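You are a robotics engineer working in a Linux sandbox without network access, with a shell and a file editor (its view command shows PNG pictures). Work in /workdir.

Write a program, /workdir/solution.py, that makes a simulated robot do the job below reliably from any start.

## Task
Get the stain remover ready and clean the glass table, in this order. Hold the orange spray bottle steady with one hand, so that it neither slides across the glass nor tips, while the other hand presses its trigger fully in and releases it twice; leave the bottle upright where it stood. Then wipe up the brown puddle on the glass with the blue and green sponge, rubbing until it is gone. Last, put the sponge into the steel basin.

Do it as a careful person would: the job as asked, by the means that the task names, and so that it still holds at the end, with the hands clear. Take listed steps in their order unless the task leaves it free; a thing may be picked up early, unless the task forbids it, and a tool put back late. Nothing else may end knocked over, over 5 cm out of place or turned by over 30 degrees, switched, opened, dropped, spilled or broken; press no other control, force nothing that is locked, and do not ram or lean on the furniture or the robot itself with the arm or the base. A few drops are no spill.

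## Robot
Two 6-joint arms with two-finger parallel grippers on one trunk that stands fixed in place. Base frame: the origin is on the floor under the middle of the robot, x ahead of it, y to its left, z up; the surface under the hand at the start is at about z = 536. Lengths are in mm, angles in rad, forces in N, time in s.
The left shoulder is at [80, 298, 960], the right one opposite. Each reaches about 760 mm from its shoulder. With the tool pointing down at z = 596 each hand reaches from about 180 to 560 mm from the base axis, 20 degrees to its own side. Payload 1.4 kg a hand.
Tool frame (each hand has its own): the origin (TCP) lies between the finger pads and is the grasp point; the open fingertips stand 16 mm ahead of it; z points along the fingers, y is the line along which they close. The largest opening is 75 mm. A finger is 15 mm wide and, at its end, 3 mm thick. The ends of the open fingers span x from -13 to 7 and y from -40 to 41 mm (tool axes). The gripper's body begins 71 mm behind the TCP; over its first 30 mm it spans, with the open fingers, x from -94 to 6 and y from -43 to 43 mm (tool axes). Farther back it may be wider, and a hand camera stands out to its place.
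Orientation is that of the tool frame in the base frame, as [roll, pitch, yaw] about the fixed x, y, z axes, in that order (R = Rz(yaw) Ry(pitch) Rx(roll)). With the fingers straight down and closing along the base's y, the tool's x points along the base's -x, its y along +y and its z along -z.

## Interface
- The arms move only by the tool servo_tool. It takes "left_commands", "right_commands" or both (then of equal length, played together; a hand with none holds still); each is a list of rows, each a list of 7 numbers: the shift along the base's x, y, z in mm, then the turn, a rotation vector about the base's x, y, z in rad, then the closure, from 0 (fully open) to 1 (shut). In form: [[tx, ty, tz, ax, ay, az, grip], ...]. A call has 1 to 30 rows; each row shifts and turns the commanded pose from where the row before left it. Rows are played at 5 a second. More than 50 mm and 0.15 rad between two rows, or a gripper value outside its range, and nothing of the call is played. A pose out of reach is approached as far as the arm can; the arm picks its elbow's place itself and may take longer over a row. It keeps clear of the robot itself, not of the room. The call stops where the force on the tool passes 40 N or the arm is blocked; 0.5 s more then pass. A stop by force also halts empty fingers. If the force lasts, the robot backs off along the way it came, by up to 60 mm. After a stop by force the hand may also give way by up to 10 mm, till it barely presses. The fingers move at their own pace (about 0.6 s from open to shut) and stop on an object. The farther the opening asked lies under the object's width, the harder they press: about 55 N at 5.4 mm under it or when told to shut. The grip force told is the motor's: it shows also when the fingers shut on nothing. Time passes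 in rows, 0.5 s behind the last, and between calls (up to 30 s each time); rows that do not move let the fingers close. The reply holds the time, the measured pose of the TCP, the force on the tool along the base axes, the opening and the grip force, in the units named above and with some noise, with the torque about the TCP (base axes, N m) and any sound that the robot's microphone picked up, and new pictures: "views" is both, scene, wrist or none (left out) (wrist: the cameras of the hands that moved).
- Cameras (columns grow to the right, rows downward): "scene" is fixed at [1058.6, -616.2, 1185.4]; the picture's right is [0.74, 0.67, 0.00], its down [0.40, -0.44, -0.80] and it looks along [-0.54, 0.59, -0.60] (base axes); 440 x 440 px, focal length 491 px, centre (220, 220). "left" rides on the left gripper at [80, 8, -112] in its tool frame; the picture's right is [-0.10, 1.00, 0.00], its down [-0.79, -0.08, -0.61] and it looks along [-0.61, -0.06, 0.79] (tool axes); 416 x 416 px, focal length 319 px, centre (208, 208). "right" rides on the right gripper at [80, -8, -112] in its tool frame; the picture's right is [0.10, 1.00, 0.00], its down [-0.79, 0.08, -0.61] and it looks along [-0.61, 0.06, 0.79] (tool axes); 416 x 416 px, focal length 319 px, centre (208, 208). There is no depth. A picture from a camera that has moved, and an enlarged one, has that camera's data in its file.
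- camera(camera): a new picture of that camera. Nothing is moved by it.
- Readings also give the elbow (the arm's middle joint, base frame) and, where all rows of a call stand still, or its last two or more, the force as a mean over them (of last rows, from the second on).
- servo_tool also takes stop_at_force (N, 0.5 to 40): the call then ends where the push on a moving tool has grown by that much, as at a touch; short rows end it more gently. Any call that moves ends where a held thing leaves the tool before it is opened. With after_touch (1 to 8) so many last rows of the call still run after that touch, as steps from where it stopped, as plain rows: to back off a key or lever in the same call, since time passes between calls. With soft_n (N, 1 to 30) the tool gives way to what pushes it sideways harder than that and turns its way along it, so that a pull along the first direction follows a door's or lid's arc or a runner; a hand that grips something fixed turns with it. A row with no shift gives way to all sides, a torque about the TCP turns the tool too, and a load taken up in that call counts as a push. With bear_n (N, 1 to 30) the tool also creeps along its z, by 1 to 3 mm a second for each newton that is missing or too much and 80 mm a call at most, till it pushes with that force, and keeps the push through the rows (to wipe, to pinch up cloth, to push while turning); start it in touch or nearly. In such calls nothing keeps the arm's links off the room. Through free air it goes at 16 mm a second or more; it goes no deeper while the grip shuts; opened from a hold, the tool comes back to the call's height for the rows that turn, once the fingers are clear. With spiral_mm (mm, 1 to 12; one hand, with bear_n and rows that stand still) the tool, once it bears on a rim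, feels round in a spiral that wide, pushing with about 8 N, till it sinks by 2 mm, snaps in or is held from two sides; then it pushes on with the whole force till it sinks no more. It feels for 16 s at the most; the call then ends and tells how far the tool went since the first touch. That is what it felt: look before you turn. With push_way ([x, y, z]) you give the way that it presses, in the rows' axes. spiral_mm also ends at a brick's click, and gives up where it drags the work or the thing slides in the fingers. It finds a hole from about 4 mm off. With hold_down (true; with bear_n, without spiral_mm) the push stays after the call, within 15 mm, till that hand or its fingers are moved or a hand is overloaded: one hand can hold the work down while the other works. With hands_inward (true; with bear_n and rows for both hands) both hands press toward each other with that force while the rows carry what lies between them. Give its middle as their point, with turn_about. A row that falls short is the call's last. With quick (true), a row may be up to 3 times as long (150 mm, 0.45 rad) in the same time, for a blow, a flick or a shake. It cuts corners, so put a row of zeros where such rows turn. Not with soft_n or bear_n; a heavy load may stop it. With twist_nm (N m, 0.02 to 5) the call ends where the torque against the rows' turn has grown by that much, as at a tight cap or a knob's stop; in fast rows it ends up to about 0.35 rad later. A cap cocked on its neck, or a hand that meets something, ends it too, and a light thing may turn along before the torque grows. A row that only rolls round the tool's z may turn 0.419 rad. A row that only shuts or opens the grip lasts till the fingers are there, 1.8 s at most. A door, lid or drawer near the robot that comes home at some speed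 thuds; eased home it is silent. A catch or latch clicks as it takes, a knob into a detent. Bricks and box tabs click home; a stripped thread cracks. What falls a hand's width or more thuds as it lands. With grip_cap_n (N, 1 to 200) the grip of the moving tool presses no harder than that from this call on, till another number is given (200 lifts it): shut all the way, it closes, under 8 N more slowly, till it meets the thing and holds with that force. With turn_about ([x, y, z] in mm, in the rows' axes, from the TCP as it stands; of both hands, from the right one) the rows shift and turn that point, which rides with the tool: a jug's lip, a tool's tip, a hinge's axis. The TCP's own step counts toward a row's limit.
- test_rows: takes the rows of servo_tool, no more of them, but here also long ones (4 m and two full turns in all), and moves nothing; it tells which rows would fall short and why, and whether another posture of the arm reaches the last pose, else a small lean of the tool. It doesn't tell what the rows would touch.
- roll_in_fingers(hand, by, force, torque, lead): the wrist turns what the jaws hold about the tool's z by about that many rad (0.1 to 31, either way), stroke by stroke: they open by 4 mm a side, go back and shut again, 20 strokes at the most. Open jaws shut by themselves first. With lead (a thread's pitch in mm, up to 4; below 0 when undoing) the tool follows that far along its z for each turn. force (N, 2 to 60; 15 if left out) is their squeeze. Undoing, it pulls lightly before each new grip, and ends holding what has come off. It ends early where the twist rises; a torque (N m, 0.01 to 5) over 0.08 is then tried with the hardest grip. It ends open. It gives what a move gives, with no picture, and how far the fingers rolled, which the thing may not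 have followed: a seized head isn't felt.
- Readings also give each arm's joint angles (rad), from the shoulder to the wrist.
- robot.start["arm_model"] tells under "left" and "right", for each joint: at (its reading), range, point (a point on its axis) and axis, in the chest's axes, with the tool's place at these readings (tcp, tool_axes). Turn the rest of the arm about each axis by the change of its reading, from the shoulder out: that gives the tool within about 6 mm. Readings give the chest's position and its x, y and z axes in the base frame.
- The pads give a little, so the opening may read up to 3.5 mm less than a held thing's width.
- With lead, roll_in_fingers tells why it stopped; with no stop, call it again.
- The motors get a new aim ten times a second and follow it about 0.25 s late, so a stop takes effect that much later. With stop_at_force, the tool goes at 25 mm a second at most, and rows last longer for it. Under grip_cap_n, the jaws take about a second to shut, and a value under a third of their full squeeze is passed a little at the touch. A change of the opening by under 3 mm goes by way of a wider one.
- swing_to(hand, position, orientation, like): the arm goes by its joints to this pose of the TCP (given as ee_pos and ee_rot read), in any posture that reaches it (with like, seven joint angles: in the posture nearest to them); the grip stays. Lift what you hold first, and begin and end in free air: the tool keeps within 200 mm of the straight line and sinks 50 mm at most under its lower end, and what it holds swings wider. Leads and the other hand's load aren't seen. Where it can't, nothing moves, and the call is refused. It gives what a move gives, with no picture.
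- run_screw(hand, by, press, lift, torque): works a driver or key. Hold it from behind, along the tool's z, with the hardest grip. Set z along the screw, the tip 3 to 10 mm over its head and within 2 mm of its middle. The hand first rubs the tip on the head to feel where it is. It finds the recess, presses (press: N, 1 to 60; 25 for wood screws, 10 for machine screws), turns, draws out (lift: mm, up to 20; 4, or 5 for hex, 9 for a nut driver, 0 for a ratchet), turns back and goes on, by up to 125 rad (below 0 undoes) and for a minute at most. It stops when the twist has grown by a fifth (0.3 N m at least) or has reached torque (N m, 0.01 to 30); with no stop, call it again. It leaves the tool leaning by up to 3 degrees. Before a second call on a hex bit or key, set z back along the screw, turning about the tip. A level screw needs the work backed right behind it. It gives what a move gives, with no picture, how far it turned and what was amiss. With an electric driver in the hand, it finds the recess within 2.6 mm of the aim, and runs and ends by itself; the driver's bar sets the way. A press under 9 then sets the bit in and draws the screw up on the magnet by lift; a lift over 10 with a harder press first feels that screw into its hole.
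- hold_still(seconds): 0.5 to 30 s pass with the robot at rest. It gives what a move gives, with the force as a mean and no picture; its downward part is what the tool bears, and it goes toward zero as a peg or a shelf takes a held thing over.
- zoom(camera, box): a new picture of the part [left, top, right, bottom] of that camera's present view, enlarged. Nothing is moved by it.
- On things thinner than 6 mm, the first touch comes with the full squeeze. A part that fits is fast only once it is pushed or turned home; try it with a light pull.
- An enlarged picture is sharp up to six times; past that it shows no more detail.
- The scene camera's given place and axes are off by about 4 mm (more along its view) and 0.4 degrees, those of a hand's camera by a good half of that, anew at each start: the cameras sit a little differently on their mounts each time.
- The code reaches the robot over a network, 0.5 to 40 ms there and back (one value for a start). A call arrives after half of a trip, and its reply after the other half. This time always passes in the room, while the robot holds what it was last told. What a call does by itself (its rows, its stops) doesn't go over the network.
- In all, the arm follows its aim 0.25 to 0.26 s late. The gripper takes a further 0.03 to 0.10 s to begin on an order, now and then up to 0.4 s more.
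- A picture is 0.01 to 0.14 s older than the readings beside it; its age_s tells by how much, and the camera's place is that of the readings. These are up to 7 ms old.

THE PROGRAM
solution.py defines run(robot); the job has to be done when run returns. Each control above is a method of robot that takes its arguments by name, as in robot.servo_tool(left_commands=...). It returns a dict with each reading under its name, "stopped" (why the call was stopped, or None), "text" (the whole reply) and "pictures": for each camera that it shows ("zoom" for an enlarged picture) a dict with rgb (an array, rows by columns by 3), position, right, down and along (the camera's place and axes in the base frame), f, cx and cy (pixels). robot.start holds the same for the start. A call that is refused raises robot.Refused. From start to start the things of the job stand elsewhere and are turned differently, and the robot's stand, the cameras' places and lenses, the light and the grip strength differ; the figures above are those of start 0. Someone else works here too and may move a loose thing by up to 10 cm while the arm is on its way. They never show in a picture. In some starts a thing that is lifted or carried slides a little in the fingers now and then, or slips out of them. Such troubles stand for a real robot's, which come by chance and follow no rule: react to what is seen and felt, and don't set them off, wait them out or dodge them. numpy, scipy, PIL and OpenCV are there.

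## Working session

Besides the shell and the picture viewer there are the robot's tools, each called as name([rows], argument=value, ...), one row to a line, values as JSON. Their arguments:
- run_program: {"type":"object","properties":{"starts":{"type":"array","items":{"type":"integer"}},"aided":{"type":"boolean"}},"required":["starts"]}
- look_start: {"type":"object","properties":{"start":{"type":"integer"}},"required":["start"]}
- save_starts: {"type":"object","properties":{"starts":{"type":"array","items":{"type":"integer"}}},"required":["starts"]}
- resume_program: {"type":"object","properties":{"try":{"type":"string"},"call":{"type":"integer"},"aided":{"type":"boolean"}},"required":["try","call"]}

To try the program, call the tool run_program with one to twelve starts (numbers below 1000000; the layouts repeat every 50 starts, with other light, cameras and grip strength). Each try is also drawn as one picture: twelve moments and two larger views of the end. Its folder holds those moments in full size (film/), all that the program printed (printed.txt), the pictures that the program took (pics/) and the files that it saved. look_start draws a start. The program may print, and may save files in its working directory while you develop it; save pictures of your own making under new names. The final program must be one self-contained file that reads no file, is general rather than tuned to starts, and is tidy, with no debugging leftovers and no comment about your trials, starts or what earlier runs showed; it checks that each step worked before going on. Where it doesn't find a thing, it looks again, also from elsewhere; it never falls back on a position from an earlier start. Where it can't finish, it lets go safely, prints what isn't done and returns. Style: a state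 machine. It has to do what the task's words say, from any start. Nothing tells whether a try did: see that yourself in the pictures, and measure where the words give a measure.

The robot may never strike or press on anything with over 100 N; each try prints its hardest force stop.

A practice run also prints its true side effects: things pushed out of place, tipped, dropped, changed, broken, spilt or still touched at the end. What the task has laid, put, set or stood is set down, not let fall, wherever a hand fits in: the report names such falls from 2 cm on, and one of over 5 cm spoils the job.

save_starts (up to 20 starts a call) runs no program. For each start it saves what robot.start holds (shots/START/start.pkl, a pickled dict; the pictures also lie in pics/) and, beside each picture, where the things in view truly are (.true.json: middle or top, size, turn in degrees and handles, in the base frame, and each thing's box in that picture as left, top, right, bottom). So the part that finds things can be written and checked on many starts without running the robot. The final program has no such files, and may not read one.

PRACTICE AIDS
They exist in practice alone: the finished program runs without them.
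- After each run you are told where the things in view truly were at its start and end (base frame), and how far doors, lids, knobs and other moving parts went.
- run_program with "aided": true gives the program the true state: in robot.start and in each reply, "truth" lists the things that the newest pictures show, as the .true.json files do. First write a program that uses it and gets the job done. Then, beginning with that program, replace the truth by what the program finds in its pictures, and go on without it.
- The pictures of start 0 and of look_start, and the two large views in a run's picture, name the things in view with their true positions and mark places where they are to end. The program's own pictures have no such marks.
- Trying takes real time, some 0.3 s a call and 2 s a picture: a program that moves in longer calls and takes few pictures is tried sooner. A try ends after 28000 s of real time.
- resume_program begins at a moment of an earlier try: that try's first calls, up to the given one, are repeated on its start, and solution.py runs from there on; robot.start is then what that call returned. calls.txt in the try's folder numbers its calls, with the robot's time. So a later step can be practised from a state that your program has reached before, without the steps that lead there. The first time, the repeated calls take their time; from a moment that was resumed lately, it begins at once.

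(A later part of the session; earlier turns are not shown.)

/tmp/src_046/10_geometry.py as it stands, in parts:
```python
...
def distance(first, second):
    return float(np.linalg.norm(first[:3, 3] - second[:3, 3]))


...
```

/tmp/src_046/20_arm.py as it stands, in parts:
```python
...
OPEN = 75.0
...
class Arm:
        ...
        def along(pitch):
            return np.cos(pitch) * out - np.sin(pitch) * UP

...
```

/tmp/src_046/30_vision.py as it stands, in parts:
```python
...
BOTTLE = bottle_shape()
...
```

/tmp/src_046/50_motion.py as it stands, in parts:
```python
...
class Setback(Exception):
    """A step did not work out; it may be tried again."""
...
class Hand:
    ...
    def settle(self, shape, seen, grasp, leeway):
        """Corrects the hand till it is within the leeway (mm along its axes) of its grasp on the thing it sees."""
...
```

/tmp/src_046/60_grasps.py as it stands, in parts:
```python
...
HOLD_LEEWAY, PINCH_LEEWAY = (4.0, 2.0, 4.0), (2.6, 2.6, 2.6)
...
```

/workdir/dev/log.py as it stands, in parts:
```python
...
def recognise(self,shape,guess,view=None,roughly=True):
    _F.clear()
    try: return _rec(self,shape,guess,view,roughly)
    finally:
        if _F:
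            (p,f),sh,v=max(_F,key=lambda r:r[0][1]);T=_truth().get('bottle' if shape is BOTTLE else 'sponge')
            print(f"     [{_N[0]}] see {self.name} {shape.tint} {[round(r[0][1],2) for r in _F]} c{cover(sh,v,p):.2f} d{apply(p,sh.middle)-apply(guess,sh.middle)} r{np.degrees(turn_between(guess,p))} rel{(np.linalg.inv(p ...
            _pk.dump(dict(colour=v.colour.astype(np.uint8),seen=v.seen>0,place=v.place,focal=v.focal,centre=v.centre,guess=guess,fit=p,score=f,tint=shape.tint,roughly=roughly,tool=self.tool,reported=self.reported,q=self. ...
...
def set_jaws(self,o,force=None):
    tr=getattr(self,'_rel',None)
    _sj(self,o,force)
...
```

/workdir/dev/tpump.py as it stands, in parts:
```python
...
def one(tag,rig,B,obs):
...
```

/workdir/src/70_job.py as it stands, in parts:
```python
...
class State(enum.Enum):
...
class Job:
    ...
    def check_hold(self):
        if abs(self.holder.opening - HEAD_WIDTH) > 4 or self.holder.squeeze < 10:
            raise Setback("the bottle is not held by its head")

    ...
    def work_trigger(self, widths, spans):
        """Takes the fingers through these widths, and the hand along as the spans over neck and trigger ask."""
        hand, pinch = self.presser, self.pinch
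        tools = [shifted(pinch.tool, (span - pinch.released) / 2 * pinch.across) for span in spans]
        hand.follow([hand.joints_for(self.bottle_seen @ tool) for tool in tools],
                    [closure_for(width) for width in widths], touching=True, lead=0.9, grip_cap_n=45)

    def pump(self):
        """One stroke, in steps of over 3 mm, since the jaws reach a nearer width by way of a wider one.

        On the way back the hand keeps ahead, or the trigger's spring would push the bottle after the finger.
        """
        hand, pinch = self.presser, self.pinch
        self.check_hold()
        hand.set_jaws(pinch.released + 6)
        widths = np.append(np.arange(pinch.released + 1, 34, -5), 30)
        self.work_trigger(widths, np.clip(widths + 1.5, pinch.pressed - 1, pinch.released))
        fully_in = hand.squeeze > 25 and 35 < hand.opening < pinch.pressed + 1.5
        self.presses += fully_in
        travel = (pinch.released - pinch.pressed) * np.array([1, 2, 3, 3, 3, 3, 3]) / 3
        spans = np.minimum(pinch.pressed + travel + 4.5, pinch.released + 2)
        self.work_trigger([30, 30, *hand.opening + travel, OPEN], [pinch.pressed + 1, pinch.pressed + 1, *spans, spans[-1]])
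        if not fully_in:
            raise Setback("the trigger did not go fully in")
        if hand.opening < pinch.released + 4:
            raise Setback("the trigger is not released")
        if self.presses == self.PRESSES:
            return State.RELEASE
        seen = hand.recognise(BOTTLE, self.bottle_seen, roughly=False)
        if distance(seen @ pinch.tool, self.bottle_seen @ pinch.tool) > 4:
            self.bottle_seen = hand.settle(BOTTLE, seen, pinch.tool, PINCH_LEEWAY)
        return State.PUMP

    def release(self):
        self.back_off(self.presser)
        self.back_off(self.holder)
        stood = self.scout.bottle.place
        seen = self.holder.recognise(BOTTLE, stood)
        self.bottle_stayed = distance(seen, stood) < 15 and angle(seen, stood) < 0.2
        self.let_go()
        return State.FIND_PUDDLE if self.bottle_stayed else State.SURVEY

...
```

```bash
cd /workdir; cat src/62_sponge.py src/65_scout.py; cat dev/log.py; ls dev runs | head -100
```

```text
# --------------------------------------------------------------------------- plans for the sponge

SPONGE_STANDOFF, LIFT, OVER_RIM = 45.0, 45.0, BASIN_HEIGHT + 35.0
SPONGE_LEEWAY = (7.0, 4.0, 3.5)


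@dataclass
class Squeeze(Grasp):
    """A grasp on the sponge, and its load once that has settled between the pads; one kind gives one load."""

    load: Load
    kind: tuple


def sponge_grasps(shape, leans=(0, -8, 8, -15, 15)):
    """Grasps from above across the sponge's width. For more reach they tilt, lean or lie off its middle."""
    tips = np.array(list(itertools.product((-5, 7), (-40, 40), [16])))
    for flip, tilt, back, lean in itertools.product((1, -1), range(-40, 21, 10), (-15, 0, 20), leans):
        upright = turn(np.radians(flip * tilt) * Y) @ tool_axes(-UP, -flip * X)
        axes = turn(np.radians(lean) * X) @ upright
        x, y, _ = axes @ (4, 0, -5) - flip * back * X
        z = shape.size[2] - 27 - (tips @ axes.T)[:, 2].min()
        yield Squeeze(pose(axes, (x, y, z)), -abs(tilt) / 12 - abs(lean) / 2 - abs(back) / 12,
                      Load(shape, pose(upright, (x, 0, z))), (tilt, back))


def held_width(shape):
    """The opening at which the fingers hold the soft sponge without crushing it."""
    return 0.585 * shape.size[1]


def zigzag(low, high):
    """Strokes to and fro along y, lane by lane, that take the sponge over this rectangle."""
    inset = min(15.0, (high[0] - low[0]) / 2)
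    lanes = np.linspace(low[0] + inset, high[0] - inset, int((high[0] - low[0] - 2 * inset) / 30) + 2)
    stroke = np.linspace(low[1] - 15, high[1] + 15, int((high[1] - low[1] + 30) / 12) + 2)
    return np.array([(x, y, 0) for x in lanes for y in (*stroke, *stroke[::-1])])


def kept_clear(shifts, balls, obstacles, margin):
    """The shifts of these balls, each drawn toward the freest one till it keeps the margin; None if none does."""
    contacts = (obstacles[None] - balls[:, None] * (1, 1, 1, -1)).reshape(-1, 4)
    contacts = contacts[np.linalg.norm(contacts[:, :3], axis=1) - contacts[:, 3] < 180]

    def room(points):
        return (cdist(points, contacts[:, :3]) - contacts[:, 3]).min(1, initial=np.inf)

    anchor = shifts[room(shifts).argmax()]
    steps = anchor + np.linspace(0, 1, 51)[:, None, None] * (shifts - anchor)
    free = np.logical_and.accumulate([room(step) > margin for step in steps]).sum(0)
    return steps[free - 1, np.arange(len(shifts))] if free.all() else None


def rubbing(shape, track, points):
    """How well the sponge rubs each point along this track in its own axes, from 0 to 1; its edge counts little."""
    inside = (shape.size / 2 - np.abs(points[:, None] - track[1:]))[..., :2].min(2)
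    return np.minimum(ramp(inside, 6, 20) @ np.linalg.norm(np.diff(track, axis=0), axis=1) / 50, 1)


def plan_wipe(hand, load, points, obstacles, margin):
    """Tool poses that rub the sponge over these points, which of the points they cover, and a score; or None."""
    plans = []
    for yaw in np.radians(range(0, 360, 15)):
        frame = standing(*points.mean(0)[:2], yaw)
        tool = frame @ load.grasp
        if hand.room(tool) < 0.1:
            continue
        q, local = hand.arm.solve(tool)[0], apply(np.linalg.inv(frame), points)
        balls = hand.arm.balls(q, held_width(load.shape), load.balls - [0, 0, 0, 14])
        shifts = kept_clear(zigzag(local.min(0), local.max(0)) @ frame[:3, :3].T, balls, obstacles, margin)
        if shifts is None:
            continue
        tools = [shifted(tool, shift) for shift in shifts]
        if all(hand.room(raised(tool, height)) > 0.03 for tool in tools[::3] for height in (-15, LIFT)):
            rubbed = rubbing(load.shape, shifts @ frame[:3, :3], local)
            plans.append((tools, rubbed > 0.5, 300 * rubbed.mean() - abs(q[5])))
    return max(plans, key=last, default=None)


def plan_stowing(hand, load, basin, obstacles):
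    """The tool pose that lays the load into the basin, and a score; or None.

    For more reach the load may touch down on one end, or else be let go just over the floor.
    """
    inward = hand.arm.inward(basin.place)
    facing = np.arctan2(inward[1], inward[0]) - heading(load.grasp)
    ways = []
    for yaw, tip in itertools.product((0, -0.2, 0.2), np.radians(range(-35, 21, 5))):
        axes = turn(tip * np.cross(inward, UP)) @ turn((facing + yaw) * UP)
        lowest = (np.vstack(load.shape.solids) @ axes.T)[:, 2].min()
        for offset, height in itertools.product(range(-12, 61, 12), (0, 10, 20)):
            place = pose(axes, offset * inward + (BASIN_FLOOR - lowest + height) * UP)
            if gaps(placed(place, load.shape.balls), BASIN.balls).min() > 0:
                fall = apply(place, load.shape.middle)[2] - load.shape.middle[2] - BASIN_FLOOR
                merit = -abs(offset) / 25 - fall / 8 - max(0, fall - 12) / 2 - height / 3
                ways.append(Grasp(place @ load.grasp, merit))
    options = [(basin.place @ way.grasp.tool, way.score + 0.2 * min(gaps(way.balls, basin.balls).min(), 30))
               for way in reachable(hand, ways, basin.place, 0, OPEN, obstacles)]
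    return max((option for option in options if hand.room(raised(option[0], OVER_RIM)) > 0.03),
               key=last, default=None)


def plan_pick(hands, sponge, obstacles, plan_use):
    """The hand and grasp that best serve a use, which `plan_use(hand, load)` plans and scores; or None."""
    options = []
    for hand in hands:
        kinds = {}
        for option in reachable(hand, sponge_grasps(sponge.shape), sponge.place, SPONGE_STANDOFF, OPEN, obstacles):
            kinds.setdefault(option.grasp.kind, option)
        for option in kinds.values():
            use = plan_use(hand, option.grasp.load)
            if use:
                options.append((hand, option.grasp, option.score + last(use)))
    return max(options, key=last, default=None)


def plan_handover(giver, taker, takings, ground, keep_off, obstacles):
    """Places of the sponge, best first, at which the giver can set it down and the taker has one of its takings.

    They lie within the hull of the `ground` points and, if that can be done, away from the `keep_off` points.
    """
    walls = ConvexHull(ground[:, :2]).equations
    spots = level_grid(TABLE_Z, 25.0).reshape(-1, 3)
    spots = spots[(spots[:, :2] @ walls[:, :2].T + walls[:, 2]).max(1) < 0]
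    spots = spots[np.max([np.linalg.norm((spots - hand.arm.root)[:, :2], axis=1) for hand in (giver, taker)], 0) < 600]
    options = []
    for spot, yaw in itertools.product(spots, np.radians(range(0, 360, 20))):
        place = standing(*spot[:2], yaw)
        giving = reachable(giver, [Grasp(giver.load.grasp, 0)], place, LIFT, OPEN, obstacles)
        if giving and gaps(placed(place, giver.load.shape.balls), obstacles).min() > 30:
            taking = reachable(taker, takings, place, SPONGE_STANDOFF, OPEN, obstacles)
            if taking:
                apart = np.linalg.norm(keep_off - spot, axis=1).min()
                options.append((place, giving[0].score + taking[0].score + min(apart, 70) / 8))
    return [place for place, _ in sorted(options, key=last, reverse=True)]


# --------------------------------------------------------------------------- keeping track of the things

class Scout:
    """Finds the things with the scene camera or, where that fails, with a hand's, and keeps their places."""

    UNKNOWN = np.array([[450.0, 0.0, TABLE_Z + 235 - 5000, 5000.0]])
    WORK_AREA = np.array([(x, y, TABLE_Z + 20) for x in range(310, 800, 40) for y in range(-440, 441, 40)
                          if np.hypot(x, y) < 780])
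    LOOKOUTS = 5

    def __init__(self, rig):
        self.rig = rig
        self.bottle = self.basin = self.sponge = None
        self.parking = {hand: self.parking_for(hand.arm) for hand in rig.hands}

    def parking_for(self, arm):
        """The tool pose above the things at which the arm hides the least from the scene camera."""
        points = np.vstack([self.WORK_AREA, self.WORK_AREA[np.abs(self.WORK_AREA[:, 1]) < 220] + 180 * UP])

        def merit(tool):
            q, room = arm.solve(tool)
            balls = arm.balls(q)
            is_free = room > 0.1 and clearances(balls, self.UNKNOWN).min() > 20
            return is_free, round(unblocked(self.rig.camera.origin, points, balls).mean(), 2)

        spots = itertools.product((330, 380), (330, 430, 230), (900, 1000))
        return max((pointing_down((x, y * arm.side, z)) for x, y, z in spots), key=merit)

    def things(self, but=None):
        return [thing for thing in (self.bottle, self.basin, self.sponge) if thing and thing is not but]

    def obstacles(self, but=None):
        """Balls over the things; till bottle and basin are found, one that covers all that may stand there."""
        return np.vstack([thing.balls for thing in self.things(but)]) if self.bottle and self.basin else self.UNKNOWN

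    def park(self, hand):
        if distance(hand.reported, self.parking[hand]) > 30:
            hand.travel(hand.truly(self.parking[hand]), self.obstacles())

    def without(self, things, view):
        for thing in filter(None, things):
            view.hide(thing.place, thing.shape.solids, 6 / max(view.depth(thing.middle), 100))
        return view

    def lookouts(self, points):
        """Hands and tool poses above the things, with scores for how many of the points their cameras show."""
        points = points[::len(points) // 80 + 1]
        screens = [thing.balls for thing in self.things()]
        for hand, x, y, yaw, tilt in itertools.product(self.rig.hands, range(240, 561, 80), range(-400, 401, 80),
                                                       (-0.7, 0, 0.7), (-0.3, 0, 0.3)):
            azimuth = np.arctan2(y - hand.arm.root[1], x - hand.arm.root[0])
            tool = pointing_down((x, y, TABLE_Z + 300), azimuth + yaw) @ pose(turn(tilt * Y))
            if hand.room(tool) > 0.1 and not any(distance(tool, old) < 100 for old in hand.tried[-2:]):
                balls = np.vstack([hand.arm.balls(hand.arm.solve(tool)[0]), self.rig.other(hand).balls()])
                hand.camera.place = hand.eye_at(tool)
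                score = hand.camera.would_show(points, np.vstack([balls, *screens])).mean()
                if self.bottle:
                    score *= 1 + hand.camera.would_show(self.bottle.balls[:, :3], balls).mean() ** 4
                yield hand, tool, score - 0.03 * (abs(yaw) + abs(tilt))

    def look_over(self, points):
        """A hand's view of these points. Where the bottle shows in it, that tells how the camera truly lies."""
        lookouts = sorted(self.lookouts(points), key=last, reverse=True)
        hand = lookouts[0][0]
        tools = [tool for owner, tool, _ in lookouts if owner is hand]
        hand.tried.append(hand.travel_to_first(tools, self.obstacles()))
        view = hand.look()
        if self.bottle:
            with contextlib.suppress(Setback):
                hand.correct(hand.recognise(BOTTLE, self.bottle.place, view), self.bottle.place)
                view.place = hand.eye_at(hand.tool)
        self.park(hand)
        return view

    def search(self, name, sight, screens):
        """What `sight` finds in the scene view, or else in hand views of the parts that were not seen yet."""
        unseen = self.WORK_AREA
        for attempt in range(1 + self.LOOKOUTS):
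            view = self.without(screens, self.look_over(unseen) if attempt else self.rig.look())
            thing = sight(view)
            if thing:
                return thing
            unseen = unseen[~view.shows(unseen)]
            unseen = unseen if len(unseen) > 2 else self.WORK_AREA
        raise Setback(f"the {name} is not to be seen")

    def sight(self, shapes, view, screens):
        """The thing of one of these shapes that the view shows, or None."""
        for spot in likely_spots(shapes[0], view):
            close = view
            if view.fixed:
                close = self.without(screens, self.rig.look(spot + shapes[0].middle, 70 + shapes[0].size.max() / 2))
            thing, score = max((fit_on_table(shape, close, spot) for shape in shapes), key=last)
            if score > 0.68:
                return thing
        return None

    def sight_bottle(self, view):
        return self.sight([BOTTLE], view, [])

    def sight_sponge(self, view):
        return self.sight(SPONGES, view, [self.bottle])

    def sight_basin(self, view):
        basin, score = find_rim(view)
        if view.fixed:
            basin, score = find_rim(self.without([self.bottle], self.rig.look(basin.middle, 190)))
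        return basin if score > 0.42 else None

    def sight_again(self, thing):
        screens = [] if thing is self.bottle else [self.bottle]
        return self.sight([thing.shape], self.without(screens, self.rig.look()), screens)

    def find_bottle(self):
        self.bottle = self.search("bottle", self.sight_bottle, [])

    def find_basin(self):
        self.basin = self.search("basin", self.sight_basin, [self.bottle])

    def find_sponge(self):
        self.sponge = self.search("sponge", self.sight_sponge, [self.bottle])

    def glance(self):
        """Follows bottle and basin, as far as the scene camera sees them, in case someone has moved them."""
        view = self.rig.look()
        self.bottle = self.sight_bottle(view) or self.bottle
        self.basin = self.sight_basin(self.without([self.bottle], view)) or self.basin

    def find_puddle(self):
        """The table's cells around the puddle, and its points."""
        stains = Stains()
        stains.add(self.without(self.things(), self.rig.look()))
        patch, whole = stains.puddle()
        if patch is not None:
            closer = Stains()
            closer.add(self.without(self.things(), self.rig.look(Stains.GRID[patch].mean(0), 170)))
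            stains = closer if closer.puddle()[1] else stains
        for _ in range(self.LOOKOUTS):
            patch, whole = stains.puddle()
            if whole:
                break
            near = np.linalg.norm(Stains.GRID - self.bottle.place[:3, 3], axis=2) < 330
            wanted = ~stains.seen & (near if patch is None else stains.widened(patch, 90))
            stains.add(self.without(self.things(), self.look_over(Stains.GRID[wanted if wanted.any() else near])))
        patch, whole = stains.puddle()
        if patch is None:
            raise Setback("the puddle is not to be seen")
        region = stains.widened(patch, 14)
        return region, stains.remains(region)

    def find_remains(self, region):
        """The points of the region that are still brown."""
        stains = Stains()
        stains.add(self.without(self.things(), self.rig.look(Stains.GRID[region].mean(0), 170)))
        covered = np.any([cdist(Stains.GRID[region], thing.balls[:, :3]).min(1) < 45 for thing in self.things()], 0)
        for _ in range(2):
            unseen = ~stains.seen[region] & ~covered
            if unseen.mean() > 0.01:
                stains.add(self.without(self.things(), self.look_over(Stains.GRID[region][unseen])))
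        return stains.remains(region)

    def sponge_is_in_basin(self):
        return (shows_sponge_in(self.basin, self.rig.look(self.basin.middle, 190)) or
                shows_sponge_in(self.basin, self.look_over(apply(self.basin.place, ring(30, 50, 50)))))




# ---- DEV LOGGING
import time as _t
np.set_printoptions(suppress=True,precision=1,linewidth=220)
_T={};_N=[0];_TRACK=[False];_print=print;_LOG=[]
def print(*a,**k):
    with open('log.txt','a') as f: _print(*a,file=f)
    if not str(a[0]).startswith((' ','[')): _print(*a)
def _truth():
    T=_T;o={}
    if 'small spray bottle' in T:
        b=T['small spray bottle'];B=standing(*b['centre'][:2],np.radians(b['yaw']+180));o['bottle']=shifted(B,-8.3*B[:3,0])
    if 'sponge' in T:
        k=np.array(T['sponge']['corners']);e=max((k[1]-k[0],k[2]-k[1]),key=lambda e:np.linalg.norm(e[:2]));o['sponge']=raised(standing(*T['sponge']['centre'][:2],np.arctan2(e[1],e[0])),T['sponge']['centre'][2]-552)
    if 'steel basin' in T: o['basin']=standing(*T['steel basin']['centre'][:2],0)
    return o
_call=Rig.call
def call(self,control,**a):
    _N[0]+=1
    r=_call(self,control,**a)
    for t in r.get('truth') or []: _T[t['name']]=t
    if r.get('stopped'): print('   ! call',_N[0],r['stopped'][:150])
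    for l in r['text'].split('\n'):
        if 'short' in l or (a.get('bear_n') and not re.match(r'(left|right)_|chest|time|\w+ joints',l)): print('   ! text',_N[0],control,l[:220])
    if _TRACK[0] and control=='servo_tool' and self.robot.start.get('truth'):
        h=self.left if 'left_commands' in a else self.right
        if _TRACK[0](h):
            for t in self.robot.camera(camera=h.name).get('truth') or []: _T[t['name']]=t
            b=_T['small spray bottle'];n=h.name
            print(f"       ~{_N[0]} {n} rows{len(a[n+'_commands'])} B{b['centre']} {b['yaw']} {b['tilt']} trig{_T.get('small spray bottle trigger',{}).get('now')} open{h.opening} {h.squeeze} L{r['left_ee_pos']} {r['left_contact_force']} R{r['right_ee_pos']} {r['right_contact_force']}")
    if control=='servo_tool':
        for n in('left','right'):
            if n+'_commands' in a:
                rows=np.array(a[n+'_commands'])
                with open('moves.txt','a') as f: _print(_N[0],n,len(rows),'sum',rows[:,:3].sum(0),np.degrees(rows[:,3:6].sum(0)),'from',getattr(self,n).command[:3,3],'pos',r[n+'_ee_pos'],'rot',r[n+'_ee_rot'],'q',r[n+'_joint angles'],'F',r[n+'_contact_force'],r[n+'_opening'],r[n+'_grip_force'],r['stopped'] or '',file=f)
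        if r.get('stopped') and 'left the tool' not in r['stopped']: self.robot.camera(camera='scene')
    if r.get('sound'): print('   ! sound',_N[0],r['sound'])
    return r
Rig.call=call
def _wrap(name):
    f=getattr(Job,name)
    def g(self,*a,**k):
        print(f"[{_N[0]}] t={self.rig.reading['time']:.0f} {name}",flush=True)
        try: return f(self,*a,**k)
        finally:
            T=_truth();row=''
            for n in('bottle','basin','sponge'):
                th=getattr(self.scout,n)
                if th and n in T and name in('survey','release','hand_over','stow','verify','take_hold'): row+=f" {n} {th.place[:2,3]} err{(th.place-T[n])[:2,3]} {np.degrees((heading(th.place)-heading(T[n])+th.shape.period/2)%th.shape.period-th.shape.period/2):.0f}d"
            b=_T.get('small spray bottle')
            if b and name in('survey','take_hold','reach_trigger','pump','release','wipe','verify'): row+=f" B{b['centre']} {b['yaw']} {b['tilt']}"
            if name=='take_hold' and self.holder: row+=f" holder {self.holder.name} {self.holder.opening} {self.holder.squeeze}"
            if name in('find_puddle','inspect') and self.stains is not None: row+=f" stains {len(self.stains)*4} {self.stains.mean(0) if len(self.stains) else ''}"
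            if name in('pick','wipe') and self.carrier: row+=f" {self.carrier.name} {self.carrier.opening} {self.carrier.squeeze} shift{self.carrier.shift} twist{np.degrees(Rotation.from_matrix(self.carrier.twist).as_rotvec())}"
            if row: print('  ',row)
    setattr(Job,name,g)
for n in 'survey aim take_hold reach_trigger pump release find_puddle pick wipe hand_over inspect stow verify'.split(): _wrap(n)
import pickle as _pk
_fit=fit_shape;_F=[];_R=[]
def fit_shape(*a,**k):
    r=_fit(*a,**k)
    if a[0].girths: _F.append((r,a[0],a[1]))
    return r
_rec=Hand.recognise
def recognise(self,shape,guess,view=None,roughly=True):
    _F.clear()
    try: return _rec(self,shape,guess,view,roughly)
    finally:
        if _F:
            (p,f),sh,v=max(_F,key=lambda r:r[0][1]);T=_truth().get('bottle' if shape is BOTTLE else 'sponge')
            print(f"     [{_N[0]}] see {self.name} {shape.tint} {[round(r[0][1],2) for r in _F]} c{cover(sh,v,p):.2f} d{apply(p,sh.middle)-apply(guess,sh.middle)} r{np.degrees(turn_between(guess,p))} rel{(np.linalg.inv(p)@self.tool)[:3,3]} sh{self.shift} tw{np.degrees(Rotation.from_matrix(self.twist).as_rotvec())}")
            _pk.dump(dict(colour=v.colour.astype(np.uint8),seen=v.seen>0,place=v.place,focal=v.focal,centre=v.centre,guess=guess,fit=p,score=f,tint=shape.tint,roughly=roughly,tool=self.tool,reported=self.reported,q=self.q,truth=T,hand=self.name),open(f'see_{_N[0]:03d}.pkl','wb'))
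Hand.recognise=recognise
_fot=fit_on_table
def fit_on_table(shape,view,spot):
    r=_fot(shape,view,spot);print(f"     [{_N[0]}] fit {shape.tint} {shape.size[2]:.0f} {'scene' if view.fixed else 'hand'} {r[0].place[:2,3]} {r[1]:.2f}");return r
_fr=find_rim
def find_rim(view):
    r=_fr(view);print(f"     [{_N[0]}] rim {r[0].place[:2,3]} {r[1]:.2f}");return r
_wt=Job.work_trigger
def work_trigger(self,*w):
    _wt(self,*w)
    if self.rig.robot.start.get('truth') and not _TRACK[0]: self.rig.call('camera',camera='scene')
    print('     trigger',self.presser.opening,self.presser.squeeze,round(self.pinch.released,1),round(self.pinch.pressed,1),_T.get('small spray bottle trigger',{}).get('now'),_T.get('small spray bottle',{}).get('centre'))
Job.work_trigger=work_trigger
_lo=Scout.look_over
def look_over(self,p):
    print('     lookout for',len(p),'points');return _lo(self,p)
Scout.look_over=look_over
_sj=Hand.set_jaws
def set_jaws(self,o,force=None):
    tr=getattr(self,'_rel',None)
    _sj(self,o,force)
Hand.set_jaws=set_jaws
_sd=Job.set_down
def set_down(self,hand,tool):
    g=hand.load.grasp;P=tool@np.linalg.inv(g)
    if self.rig.robot.start.get('truth'):
        self.rig.call('camera',camera=hand.name);print('     held sponge: believed',apply(hand.tool@np.linalg.inv(g),(0,0,16)),'true',_T['sponge']['centre'])
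    print('     set down at',apply(P,(0,0,16)),'tip',round(np.degrees(np.arccos(min(1,P[2,2])))),'gap',round(gaps(hand.arm.balls(hand.arm.solve(tool)[0]),self.scout.basin.balls).min()))
    _sd(self,hand,tool)
Job.set_down=set_down
_pw=Job.plan_wipe
def _plan_wipe(self,hand,load,points):
    r=_pw(self,hand,load,points)
    if hand.load and r: print('     wipe plan',len(points),'covered',round(r[1].mean(),3),'rows',len(r[0]))
    return r
Job.plan_wipe=_plan_wipe

def _desc(p):
    a=p.across*(1,-np.sign(p.tool[1,2]),1);z=p.tool[:3,2]*(1,-np.sign(p.tool[1,2]),1)
    M=np.column_stack([a,-z,np.cross(a,-z)]);r,sl,sw=Rotation.from_matrix(M).as_euler('yxz',degrees=True);r,sw=-r,-sw
    m=-45/(p.merit+abs(r)/12+(sw/15)**2+abs(sl)/30)
    return f"({np.sign(p.tool[2,0]):+.0f},{sl:3.0f},{sw:3.0f},{r:3.0f}) m{m:4.1f}"
_hi=Job.home_in
def home_in(self,hand,thing,grasp,*a,**k):
    T=thing.place@grasp.tool
    print('     home',hand.name,grasp.tool[:3,3],'z',grasp.tool[:3,2].round(2).tolist(),_desc(grasp) if isinstance(grasp,Pinch) else '',f"room{hand.room(T):.2f} gap{gaps(hand.arm.balls(hand.arm.solve(T)[0]),self.rig.other(hand).balls()).min():.0f}")
    seen=_hi(self,hand,thing,grasp,*a,**k)
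    print('     miss',apply(np.linalg.inv(seen@grasp.tool),hand.tool[:3,3]),np.degrees(turn_between(seen@grasp.tool,hand.tool)))
    return seen
Job.home_in=home_in
_fo=Hand.follow
def follow(self,path,closures=None,touching=False,**k):
    if not(self.load and touching and len(path)>12 and self.rig.robot.start.get('truth') and _WIPETRACK): return _fo(self,path,closures,touching,**k)
    for i in range(0,len(path),4):
        _fo(self,path[i:i+4],None,True,**k);self.rig.look(_truth()['bottle'][:3,3]+140*UP,170)
        P=self.tool@np.linalg.inv(self.load.grasp);T=_truth();b=_T['small spray bottle']
        sb=Thing(self.load.shape,T['sponge']);d=cdist(apply(T['sponge'],np.vstack([ring(10,47,31.7,8,64)])),apply(T['bottle'],ring(10,40.8,25.9,2.6,64))).min()
        e=T['sponge'][:3,3]-P[:3,3]
        print(f"       wipe err base{e} own{P[:3,:3].T@e} yaw{np.degrees((heading(T['sponge'])-heading(P)+np.pi/2)%np.pi-np.pi/2):.0f} dist {d:.0f} [{_N[0]}] handgap {(g:=gaps(placed(T['bottle'],BOTTLE.balls),np.delete(self.balls(),range(26,26+len(self.load.balls)),0)+[*e,0])).min():.0f}#{g.argmin()} B{b['centre']} {b['yaw']} F{self.rig.reading[self.name+'_contact_force']}")
Hand.follow=follow
_WIPETRACK=False
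dev:
aik.py
clear.py
common.py
cover.py
creep.py
exp_close.py
exp_fric.py
exp_grip.py
exp_joint.py
exp_meet.py
exp_noise.py
exp_pump.py
exp_pump2.py
exp_self.py
exp_servo.py
exp_slow.py
exp_sync.py
exp_var.py
exp_wipe.py
exp_zoom.py
fing.py
ik0.py
kin.py
lib.py
log.py
mktab.py
overlay.py
pics.py
plan0.py
puddles.pkl
pumplog.py
pumpsum.py
shape.py
showfit.py
t.py
t1.py
t2.py
t21.py
t22.py
tab-1.pkl
tab1.pkl
tall.py
terr.py
tfind.py
tmeet.py
tpark.py
tpinch.py
tpinch2.py
tplan.py
tpump.py
tpump2.py
troute.py
tsee.py
tstain.py
ttab.py
tz2.py
tzoom.py
u.py

runs:
004_start0
004_start13
004_start18
004_start23
005_start21
006_start13
007_start14
007_start19
007_start22
007_start3
007_start5
007_start9
008_start1
008_start7
009_start1
010_start14
011_start14
012_start1
013_start3
013_start6
014_start3
014_start6
015_start13
016_start13
016_start15
016_start19
016_start23
017_start0
017_start3
018_start0
018_start1
018_start10
018_start11
018_start2
018_start3
018_start4
018_start5
018_start6
018_start7
```

```bash
cd /workdir; cat /tmp/ed.py; PYTHONPATH=/tmp python3 - <<'EOF'
import re
p='src/70_job.py'
s=open(p).read()
a=s.index('    def pump(self):')
b=s.index('    def release(self):')
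new='''    def squeeze_trigger(self):
        """Shuts the fingers in steps of over 3 mm, since the jaws reach a nearer width by way of a wider one."""
        pinch = self.pinch
        self.presser.set_jaws(pinch.released + 6)
        widths = np.append(np.arange(pinch.released + 1, 34, -5), 30)
        self.work_trigger(widths, np.clip(widths + 1.5, pinch.pressed - 1, pinch.released))

    def ease_trigger(self):
        """Opens the fingers with the hand ahead of them, or the trigger's spring would push the bottle along.

        They pause at the released width, at which the rear finger still keeps the neck in its place.
        """
        pinch = self.pinch
        travel = (pinch.released - pinch.pressed) * np.array([1, 2, 3, 3, 3, 3, 3]) / 3
        spans = np.minimum(pinch.pressed + travel + 4.5, pinch.released + 2)
        self.work_trigger([30, 30, *self.presser.opening + travel, OPEN],
                          [pinch.pressed + 1, pinch.pressed + 1, *spans, spans[-1]])

    def pump(self):
        hand, pinch = self.presser, self.pinch
        self.check_hold()
        self.squeeze_trigger()
        fully_in = hand.squeeze > 25 and 35 < hand.opening < pinch.pressed + 1.5
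        self.presses += fully_in
        self.ease_trigger()
        if not fully_in:
            raise Setback("the trigger did not go fully in")
        if hand.opening < pinch.released + 4:
            raise Setback("the trigger is not released")
        if self.presses == self.PRESSES:
            return State.RELEASE
        seen = hand.recognise(BOTTLE, self.bottle_seen, roughly=False)
        if distance(seen @ pinch.tool, self.bottle_seen @ pinch.tool) > 4:
            self.bottle_seen = hand.settle(BOTTLE, seen, pinch.tool, PINCH_LEEWAY)
        return State.PUMP

'''
open(p,'w').write(s[:a]+new+s[b:])
EOF
awk 'length>120 {print FILENAME": "FNR}' src/*; ./build.sh src/[0-9]* dev/log.py; cp -r src /tmp/src_049; ls runs/045_start100; cat runs/045_start100/printed.txt | head -50
```

```text
def sub(f,a,b,n=1):
    s=open('/workdir/src/'+f).read(); assert s.count(a)>=1,(f,a); assert n==0 or s.count(a)==n,(f,a,s.count(a)); open('/workdir/src/'+f,'w').write(s.replace(a,b))
def between(f,a,b,new):
    s=open('/workdir/src/'+f).read(); i=s.index(a); j=s.index(b,i); open('/workdir/src/'+f,'w').write(s[:i]+new+s[j:])
calls.txt
film
film.png
log.txt
moves.txt
pics
printed.txt
see_015.pkl
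see_020.pkl
see_023.pkl
see_025.pkl
see_028.pkl
see_031.pkl
see_035.pkl
see_037.pkl
see_041.pkl
see_048.pkl
see_052.pkl
see_055.pkl
see_065.pkl
see_076.pkl
see_079.pkl
see_081.pkl
see_086.pkl
see_117.pkl
see_124.pkl
see_127.pkl
see_130.pkl
see_134.pkl
solution.py
The job is done.
```

run_program(starts=[112,113,114,115,116,117,118,119,120,121,122,123])

```text
start 112: the program ran to its end; ended at 266 s after 153 calls; force stops 0; side effects: none; picture: runs/049_start112/film.png
truly, at the start (base frame, mm): small spray bottle middle [538.0, 40.0, 648.0], turned -111.0 degrees; small spray bottle trigger middle [548.0, 69.0, 716.0], turned to -0.0 degrees (shut 0.0, open 20.0); sponge middle [544.0, 285.0, 552.0]; steel basin middle [622.0, -297.0, 575.0], turned 121.0 degrees
truly, at the end (base frame, mm): small spray bottle middle [538.0, 40.0, 648.0], turned -110.0 degrees; small spray bottle trigger middle [549.0, 69.0, 716.0], turned to -0.0 degrees (shut 0.0, open 20.0); sponge middle [609.0, -287.0, 556.0]; steel basin middle [622.0, -297.0, 575.0], turned 121.0 degrees
truly, parts that move: small spray bottle trigger turns from 0 (shut) to 20 (open) degrees: -0 at the start, -0 to 20 on the way, -0 at the end
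The job is done.

start 113: the program ran to its end; ended at 268 s after 168 calls; force stops 0; side effects: none; picture: runs/049_start113/film.png
truly, at the start (base frame, mm): small spray bottle middle [525.0, -83.0, 648.0], turned -33.0 degrees; small spray bottle trigger middle [499.0, -66.0, 716.0], turned to -0.0 degrees (shut 0.0, open 20.0); sponge middle [530.0, 329.0, 552.0]; steel basin middle [675.0, -295.0, 575.0], turned 59.0 degrees
truly, at the end (base frame, mm): small spray bottle middle [526.0, -87.0, 648.0], turned -35.0 degrees; small spray bottle trigger middle [501.0, -69.0, 716.0], turned to -0.0 degrees (shut 0.0, open 20.0); sponge middle [666.0, -296.0, 556.0]; steel basin middle [675.0, -295.0, 575.0], turned 59.0 degrees
truly, parts that move: small spray bottle trigger turns from 0 (shut) to 20 (open) degrees: -0 at the start, -0 to 20 on the way, -0 at the end
Setback while bringing both hands to the bottle: the left hand does not see the orange thing where it was
The job is done.

start 114: the program ran to its end; ended at 251 s after 145 calls; force stops 0; side effects: none; picture: runs/049_start114/film.png
truly, at the start (base frame, mm): small spray bottle middle [626.0, -24.0, 648.0], turned -75.0 degrees; small spray bottle trigger middle [618.0, 5.0, 716.0], turned to -0.0 degrees (shut 0.0, open 20.0); sponge middle [619.0, 267.0, 552.0]; steel basin middle [535.0, -338.0, 575.0], turned 114.0 degrees
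truly, at the end (base frame, mm): small spray bottle middle [624.0, -26.0, 648.0], turned -75.0 degrees; small spray bottle trigger middle [616.0, 4.0, 716.0], turned to -0.0 degrees (shut 0.0, open 20.0); sponge middle [527.0, -332.0, 556.0]; steel basin middle [535.0, -338.0, 575.0], turned 114.0 degrees
truly, parts that move: small spray bottle trigger turns from 0 (shut) to 20 (open) degrees: -0 at the start, -0 to 20 on the way, -0 at the end
The job is done.

start 115: the program ran to its end; ended at 263 s after 147 calls; force stops 0; side effects: none; picture: runs/049_start115/film.png
truly, at the start (base frame, mm): small spray bottle middle [364.0, -34.0, 648.0], turned 53.0 degrees; small spray bottle trigger middle [346.0, -58.0, 716.0], turned to -0.0 degrees (shut 0.0, open 20.0); sponge middle [369.0, 293.0, 552.0]; steel basin middle [517.0, -347.0, 575.0], turned -26.0 degrees
truly, at the end (base frame, mm): small spray bottle middle [363.0, -34.0, 648.0], turned 54.0 degrees; small spray bottle trigger middle [345.0, -59.0, 716.0], turned to -0.0 degrees (shut 0.0, open 20.0); sponge middle [513.0, -325.0, 556.0]; steel basin middle [517.0, -347.0, 575.0], turned -26.0 degrees
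truly, parts that move: small spray bottle trigger turns from 0 (shut) to 20 (open) degrees: -0 at the start, -0 to 20 on the way, -0 at the end
The job is done.

start 116: the program ran to its end; ended at 252 s after 146 calls; force stops 0; side effects: none; picture: runs/049_start116/film.png
truly, at the start (base frame, mm): small spray bottle middle [593.0, 28.0, 648.0], turned 96.0 degrees; small spray bottle trigger middle [596.0, -3.0, 716.0], turned to -0.0 degrees (shut 0.0, open 20.0); sponge middle [348.0, 298.0, 552.0]; steel basin middle [628.0, -245.0, 575.0], turned 61.0 degrees
truly, at the end (base frame, mm): small spray bottle middle [591.0, 23.0, 648.0], turned 96.0 degrees; small spray bottle trigger middle [594.0, -8.0, 716.0], turned to -0.0 degrees (shut 0.0, open 20.0); sponge middle [610.0, -228.0, 556.0]; steel basin middle [628.0, -245.0, 575.0], turned 61.0 degrees
truly, parts that move: small spray bottle trigger turns from 0 (shut) to 20 (open) degrees: -0 at the start, -0 to 20 on the way, -0 at the end
The job is done.

start 117: the program ran to its end; ended at 274 s after 174 calls; force stops 0; side effects: none; picture: runs/049_start117/film.png
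truly, at the start (base frame, mm): small spray bottle middle [541.0, 5.0, 648.0], turned -124.0 degrees; small spray bottle trigger middle [559.0, 30.0, 716.0], turned to -0.0 degrees (shut 0.0, open 20.0); sponge middle [508.0, 403.0, 552.0]; steel basin middle [632.0, -209.0, 575.0], turned -54.0 degrees
truly, at the end (base frame, mm): small spray bottle middle [543.0, 8.0, 648.0], turned -123.0 degrees; small spray bottle trigger middle [560.0, 33.0, 716.0], turned to -0.0 degrees (shut 0.0, open 20.0); sponge middle [630.0, -202.0, 556.0]; steel basin middle [632.0, -209.0, 575.0], turned -54.0 degrees
truly, parts that move: small spray bottle trigger turns from 0 (shut) to 20 (open) degrees: -0 at the start, -0 to 20 on the way, -0 at the end
The job is done.

start 118: the program ran to its end; ended at 278 s after 151 calls; force stops 0; side effects: none; picture: runs/049_start118/film.png
truly, at the start (base frame, mm): small spray bottle middle [444.0, -39.0, 648.0], turned 78.0 degrees; small spray bottle trigger middle [438.0, -69.0, 716.0], turned to -0.0 degrees (shut 0.0, open 20.0); sponge middle [508.0, 146.0, 552.0]; steel basin middle [494.0, -320.0, 575.0], turned 72.0 degrees
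truly, at the end (base frame, mm): small spray bottle middle [440.0, -41.0, 648.0], turned 77.0 degrees; small spray bottle trigger middle [433.0, -71.0, 716.0], turned to -0.0 degrees (shut 0.0, open 20.0); sponge middle [495.0, -305.0, 556.0]; steel basin middle [494.0, -320.0, 575.0], turned 72.0 degrees
truly, parts that move: small spray bottle trigger turns from 0 (shut) to 20 (open) degrees: -0 at the start, -0 to 20 on the way, -0 at the end
The job is done.

start 119: the program ran to its end; ended at 247 s after 154 calls; force stops 0; side effects: none; picture: runs/049_start119/film.png
truly, at the start (base frame, mm): small spray bottle middle [472.0, -128.0, 648.0], turned 38.0 degrees; small spray bottle trigger middle [448.0, -146.0, 716.0], turned to -0.0 degrees (shut 0.0, open 20.0); sponge middle [423.0, 320.0, 552.0]; steel basin middle [713.0, -282.0, 575.0], turned 147.0 degrees
truly, at the end (base frame, mm): small spray bottle middle [472.0, -128.0, 648.0], turned 37.0 degrees; small spray bottle trigger middle [447.0, -146.0, 716.0], turned to -0.0 degrees (shut 0.0, open 20.0); sponge middle [691.0, -286.0, 556.0]; steel basin middle [713.0, -282.0, 575.0], turned 147.0 degrees
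truly, parts that move: small spray bottle trigger turns from 0 (shut) to 20 (open) degrees: -0 at the start, -0 to 20 on the way, -0 at the end
The job is done.

start 120: the program ran to its end; ended at 270 s after 159 calls; force stops 0; side effects: none; picture: runs/049_start120/film.png
truly, at the start (base frame, mm): small spray bottle middle [591.0, 164.0, 648.0], turned 77.0 degrees; small spray bottle trigger middle [584.0, 134.0, 716.0], turned to -0.0 degrees (shut 0.0, open 20.0); sponge middle [547.0, 409.0, 552.0]; steel basin middle [518.0, -265.0, 575.0], turned 160.0 degrees
truly, at the end (base frame, mm): small spray bottle middle [589.0, 164.0, 648.0], turned 77.0 degrees; small spray bottle trigger middle [582.0, 134.0, 716.0], turned to -0.0 degrees (shut 0.0, open 20.0); sponge middle [520.0, -251.0, 556.0]; steel basin middle [518.0, -265.0, 575.0], turned 160.0 degrees
truly, parts that move: small spray bottle trigger turns from 0 (shut) to 20 (open) degrees: -0 at the start, -0 to 20 on the way, -0 at the end
The job is done.

start 121: the program ran to its end; ended at 222 s after 139 calls; force stops 0; side effects: none; picture: runs/049_start121/film.png
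truly, at the start (base frame, mm): small spray bottle middle [410.0, -121.0, 648.0], turned 152.0 degrees; small spray bottle trigger middle [437.0, -135.0, 716.0], turned to -0.0 degrees (shut 0.0, open 20.0); sponge middle [626.0, 228.0, 552.0]; steel basin middle [676.0, -208.0, 575.0], turned 2.0 degrees
truly, at the end (base frame, mm): small spray bottle middle [410.0, -120.0, 648.0], turned 152.0 degrees; small spray bottle trigger middle [437.0, -134.0, 716.0], turned to -0.0 degrees (shut 0.0, open 20.0); sponge middle [646.0, -217.0, 557.0]; steel basin middle [676.0, -208.0, 575.0], turned 2.0 degrees
truly, parts that move: small spray bottle trigger turns from 0 (shut) to 20 (open) degrees: -0 at the start, -0 to 20 on the way, -0 at the end
The job is done.

start 122: the program ran to its end; ended at 262 s after 161 calls; force stops 0; side effects: none; picture: runs/049_start122/film.png
truly, at the start (base frame, mm): small spray bottle middle [562.0, 96.0, 648.0], turned 57.0 degrees; small spray bottle trigger middle [545.0, 71.0, 716.0], turned to -0.0 degrees (shut 0.0, open 20.0); sponge middle [455.0, 253.0, 552.0]; steel basin middle [535.0, -278.0, 575.0], turned 144.0 degrees
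truly, at the end (base frame, mm): small spray bottle middle [565.0, 93.0, 648.0], turned 55.0 degrees; small spray bottle trigger middle [548.0, 68.0, 716.0], turned to -0.0 degrees (shut 0.0, open 20.0); sponge middle [524.0, -276.0, 556.0]; steel basin middle [535.0, -278.0, 575.0], turned 144.0 degrees
truly, parts that move: small spray bottle trigger turns from 0 (shut) to 20 (open) degrees: -0 at the start, -0 to 20 on the way, -0 at the end
The job is done.

start 123: the program ran to its end; ended at 271 s after 151 calls; force stops 0; side effects: none; picture: runs/049_start123/film.png
truly, at the start (base frame, mm): small spray bottle middle [517.0, 49.0, 648.0], turned -90.0 degrees; small spray bottle trigger middle [517.0, 79.0, 716.0], turned to -0.0 degrees (shut 0.0, open 20.0); sponge middle [414.0, 334.0, 552.0]; steel basin middle [578.0, -229.0, 575.0], turned 128.0 degrees
truly, at the end (base frame, mm): small spray bottle middle [515.0, 46.0, 648.0], turned -90.0 degrees; small spray bottle trigger middle [515.0, 77.0, 716.0], turned to -0.0 degrees (shut 0.0, open 20.0); sponge middle [564.0, -216.0, 556.0]; steel basin middle [578.0, -229.0, 575.0], turned 128.0 degrees
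truly, parts that move: small spray bottle trigger turns from 0 (shut) to 20 (open) degrees: -0 at the start, -0 to 20 on the way, -0 at the end
The job is done.
```

```bash
cd /workdir; head -60 runs/049_start113/log.txt; ls runs/049_start113/pics | head -30; ls runs/049_start113/film
```

```text
[0] t=0 survey
     [6] fit orange 224 scene [527.5 -94.3] 0.87
     [7] rim [ 668. -304.] 0.73
     [8] rim [ 670. -304.] 0.69
     [10] fit blue-green 32 scene [527.3 323.3] 0.99
     [10] fit blue-green 62 scene [542.8 323.1] 0.61
[10] t=4 aim
     [14] fit orange 224 scene [527.6 -94.3] 0.86
     [15] see left orange [0.59, 0.6] c0.55 d[2.6 4.6 3.5] r[-1.9  0.6 -1.1] rel[ 56.  -96.2 114.4] sh[0. 0. 0.] tw[0. 0. 0.]
Setback while bringing both hands to the bottle: the left hand does not see the orange thing where it was
     [17] fit orange 224 scene [527.6 -94.3] 0.86
     [17] rim [ 668. -304.] 0.73
     [18] rim [ 670. -304.] 0.69
[20] t=32 survey
     [22] fit orange 224 scene [527.5 -94.3] 0.87
     [23] rim [ 668. -304.] 0.73
     [24] rim [ 670. -304.] 0.69
     [26] fit blue-green 32 scene [527.3 323.3] 0.99
     [26] fit blue-green 62 scene [542.8 323.1] 0.61
[26] t=32 aim
     [30] fit orange 224 scene [527.5 -94.3] 0.87
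     [31] see left orange [0.7, 0.71] c0.66 d[2.  4.1 3. ] r[-0.6  0.8 -0.1] rel[ 68.1 -87.9 101.2] sh[0. 0. 0.] tw[0. 0. 0.]
     [35] fit orange 224 scene [527.5 -94.3] 0.86
     [36] see right orange [0.9, 0.9] c0.88 d[7.2 7.7 2.3] r[-1.5 -0.8  2.4] rel[ 81.5  13.  302.4] sh[0. 0. 0.] tw[0. 0. 0.]
[36] t=50 take_hold
     home right [  6.7   0.  214.3] z [-0.34, -0.0, -0.94]  room0.40 gap97
     [39] see right orange [0.94, 0.94] c0.93 d[ 1.2 -0.3  2.8] r[-0.3 -0.  -0.8] rel[ 26.2   0.5 265.4] sh[-3.7 -8.4 -0.4] tw[ 1.5  0.8 -2.4]
     [43] see right orange [0.92] c0.93 d[ 0.  -1.4 -0.2] r[ 0.   0.3 -0.3] rel[ 22.4  -1.4 251.2] sh[-3.7 -8.4 -0.4] tw[ 1.5  0.8 -2.4]
     [45] see right orange [0.94] c0.94 d[-0.1  0.6  0. ] r[-0.2  0.   0.4] rel[  5.9   0.9 214.9] sh[-3.7 -8.4 -0.4] tw[ 1.5  0.8 -2.4]
     miss [-0.9 -0.9 -0.3] [ 0.2 -0.5 -0.2]
    holder right 23.7 50.0
[47] t=64 reach_trigger
     [48] see left orange [0.72, 0.71] c0.65 d[-1.1  1.  -1.4] r[ 0.7 -0.5 -1.4] rel[ 68.5 -84.8 101.2] sh[-1.5 -3.6 -2. ] tw[ 0.6 -0.8  0.1]
     home left [ 13.8   2.3 148.6] z [-0.57, 0.82, 0.07] (-1, -4, 35, -0) m 6.1 room0.23 gap29
     [52] see left orange [0.94, 0.94] c0.93 d[-0.9 -2.3 -0.2] r[-1.1 -0.5  0.1] rel[ 45.9 -45.2 145.8] sh[-3.4 -5.5 -1.9] tw[-0.1 -0.3  1.5]
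     [54] see left orange [0.95] c0.93 d[ 0.2 -0.2  0.5] r[ 0.2 -0.1  0.2] rel[ 38.2 -30.1 145.8] sh[-3.4 -5.5 -1.9] tw[-0.1 -0.3  1.5]
     [57] see left orange [0.93] c0.93 d[0.  0.7 0. ] r[0.3 0.1 0.1] rel[ 26.7 -15.2 146.4] sh[-3.4 -5.5 -1.9] tw[-0.1 -0.3  1.5]
     [61] see left orange [0.92] c0.92 d[-0.6 -0.8  1.3] r[0.2 0.  0.2] rel[ 14.5   1.3 146. ] sh[-3.4 -5.5 -1.9] tw[-0.1 -0.3  1.5]
     [63] see left orange [0.92] c0.92 d[-0.   0.   0.4] r[-0.2 -0.   0.2] rel[ 13.8   2.3 147.8] sh[-3.4 -5.5 -1.9] tw[-0.1 -0.3  1.5]
     miss [ 0.7 -0.  -0.1] [0.2 0.4 0. ]
[63] t=76 pump
     trigger 47.5 49.4 58.0 49.4 None None
     trigger 74.6 0.1 58.0 49.4 None None
     [67] see left orange [0.92] c0.92 d[ 1.6 -0.4 -0.4] r[-0.1  0.7 -0.8] rel[ 13.9   4.2 149.9] sh[-3.4 -5.5 -1.9] tw[-0.1 -0.3  1.5]
[67] t=82 pump
     trigger 47.2 49.5 58.0 49.4 None None
     trigger 75.2 0.0 58.0 49.4 None None
[70] t=89 release
     [77] see right orange [0.94, 0.94] c0.93 d[ 1.2 -2.5  0.3] r[ 0.2 -0.2 -2.1] rel[ 24.5   2.6 261.2] sh[-5.1 -7.8 -3. ] tw[ 2.   0.5 -1.8]
[82] t=111 find_puddle
    stains 6884 [405.6  78.9 536. ]
[84] t=111 pick
     [88] fit blue-green 32 scene [767.4 162.3] 0.39
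     [89] fit blue-green 32 scene [745.2 257.3] 0.38
     [90] fit blue-green 32 scene [527.7 323.4] 0.87
     [91] see left blue-green [0.95, 0.95] c0.90 d[-1.   0.2 -1.3] r[-0.   0.4  1.9] rel[ 16.3  -4.2 115.1] sh[-3.4 -5.5 -1.9] tw[-0.1 -0.3  1.5]
     home left [ 4.  0. 21.] z [0.0, 0.0, -1.0]  room0.33 gap510
     [94] see left blue-green [0.95, 0.95] c0.90 d[-0.6  2.5  0.7] r[1.4 0.2 0.3] rel[ 3.5 -0.4 70.9] sh[-2.7 -5.9 -0.5] tw[-0.1 -0.7 -0.3]
     [100] see left blue-green [0.95] c0.90 d[-0.1 -1.2  0.3] r[ 0.2 -0.1 -0.1] rel[ 5.7  1.3 54.1] sh[-2.7 -5.9 -0.5] tw[-0.1 -0.7 -0.3]
     [103] see left blue-green [0.95] c0.90 d[ 0.3 -0.3  0.4] r[-0.2 -0.3 -0.1] rel[ 4.5  0.8 20.8] sh[-2.7 -5.9 -0.5] tw[-0.1 -0.7 -0.3]
000_left.json
000_left.png
000_right.json
000_right.png
000_scene.json
000_scene.png
005_scene.json
005_scene.png
006_zoom.json
006_zoom.png
007_scene.json
007_scene.png
008_zoom.json
008_zoom.png
009_scene.json
009_scene.png
010_zoom.json
010_zoom.png
014_scene.json
014_scene.png
015_zoom.json
015_zoom.png
016_left.json
016_left.png
017_scene.json
017_scene.png
018_zoom.json
018_zoom.png
019_zoom.json
019_zoom.png
00_0s.png
01_20s.png
02_32s.png
03_44s.png
04_56s.png
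05_80s.png
06_107s.png
07_131s.png
08_156s.png
09_207s.png
10_245s.png
11_268s.png
```

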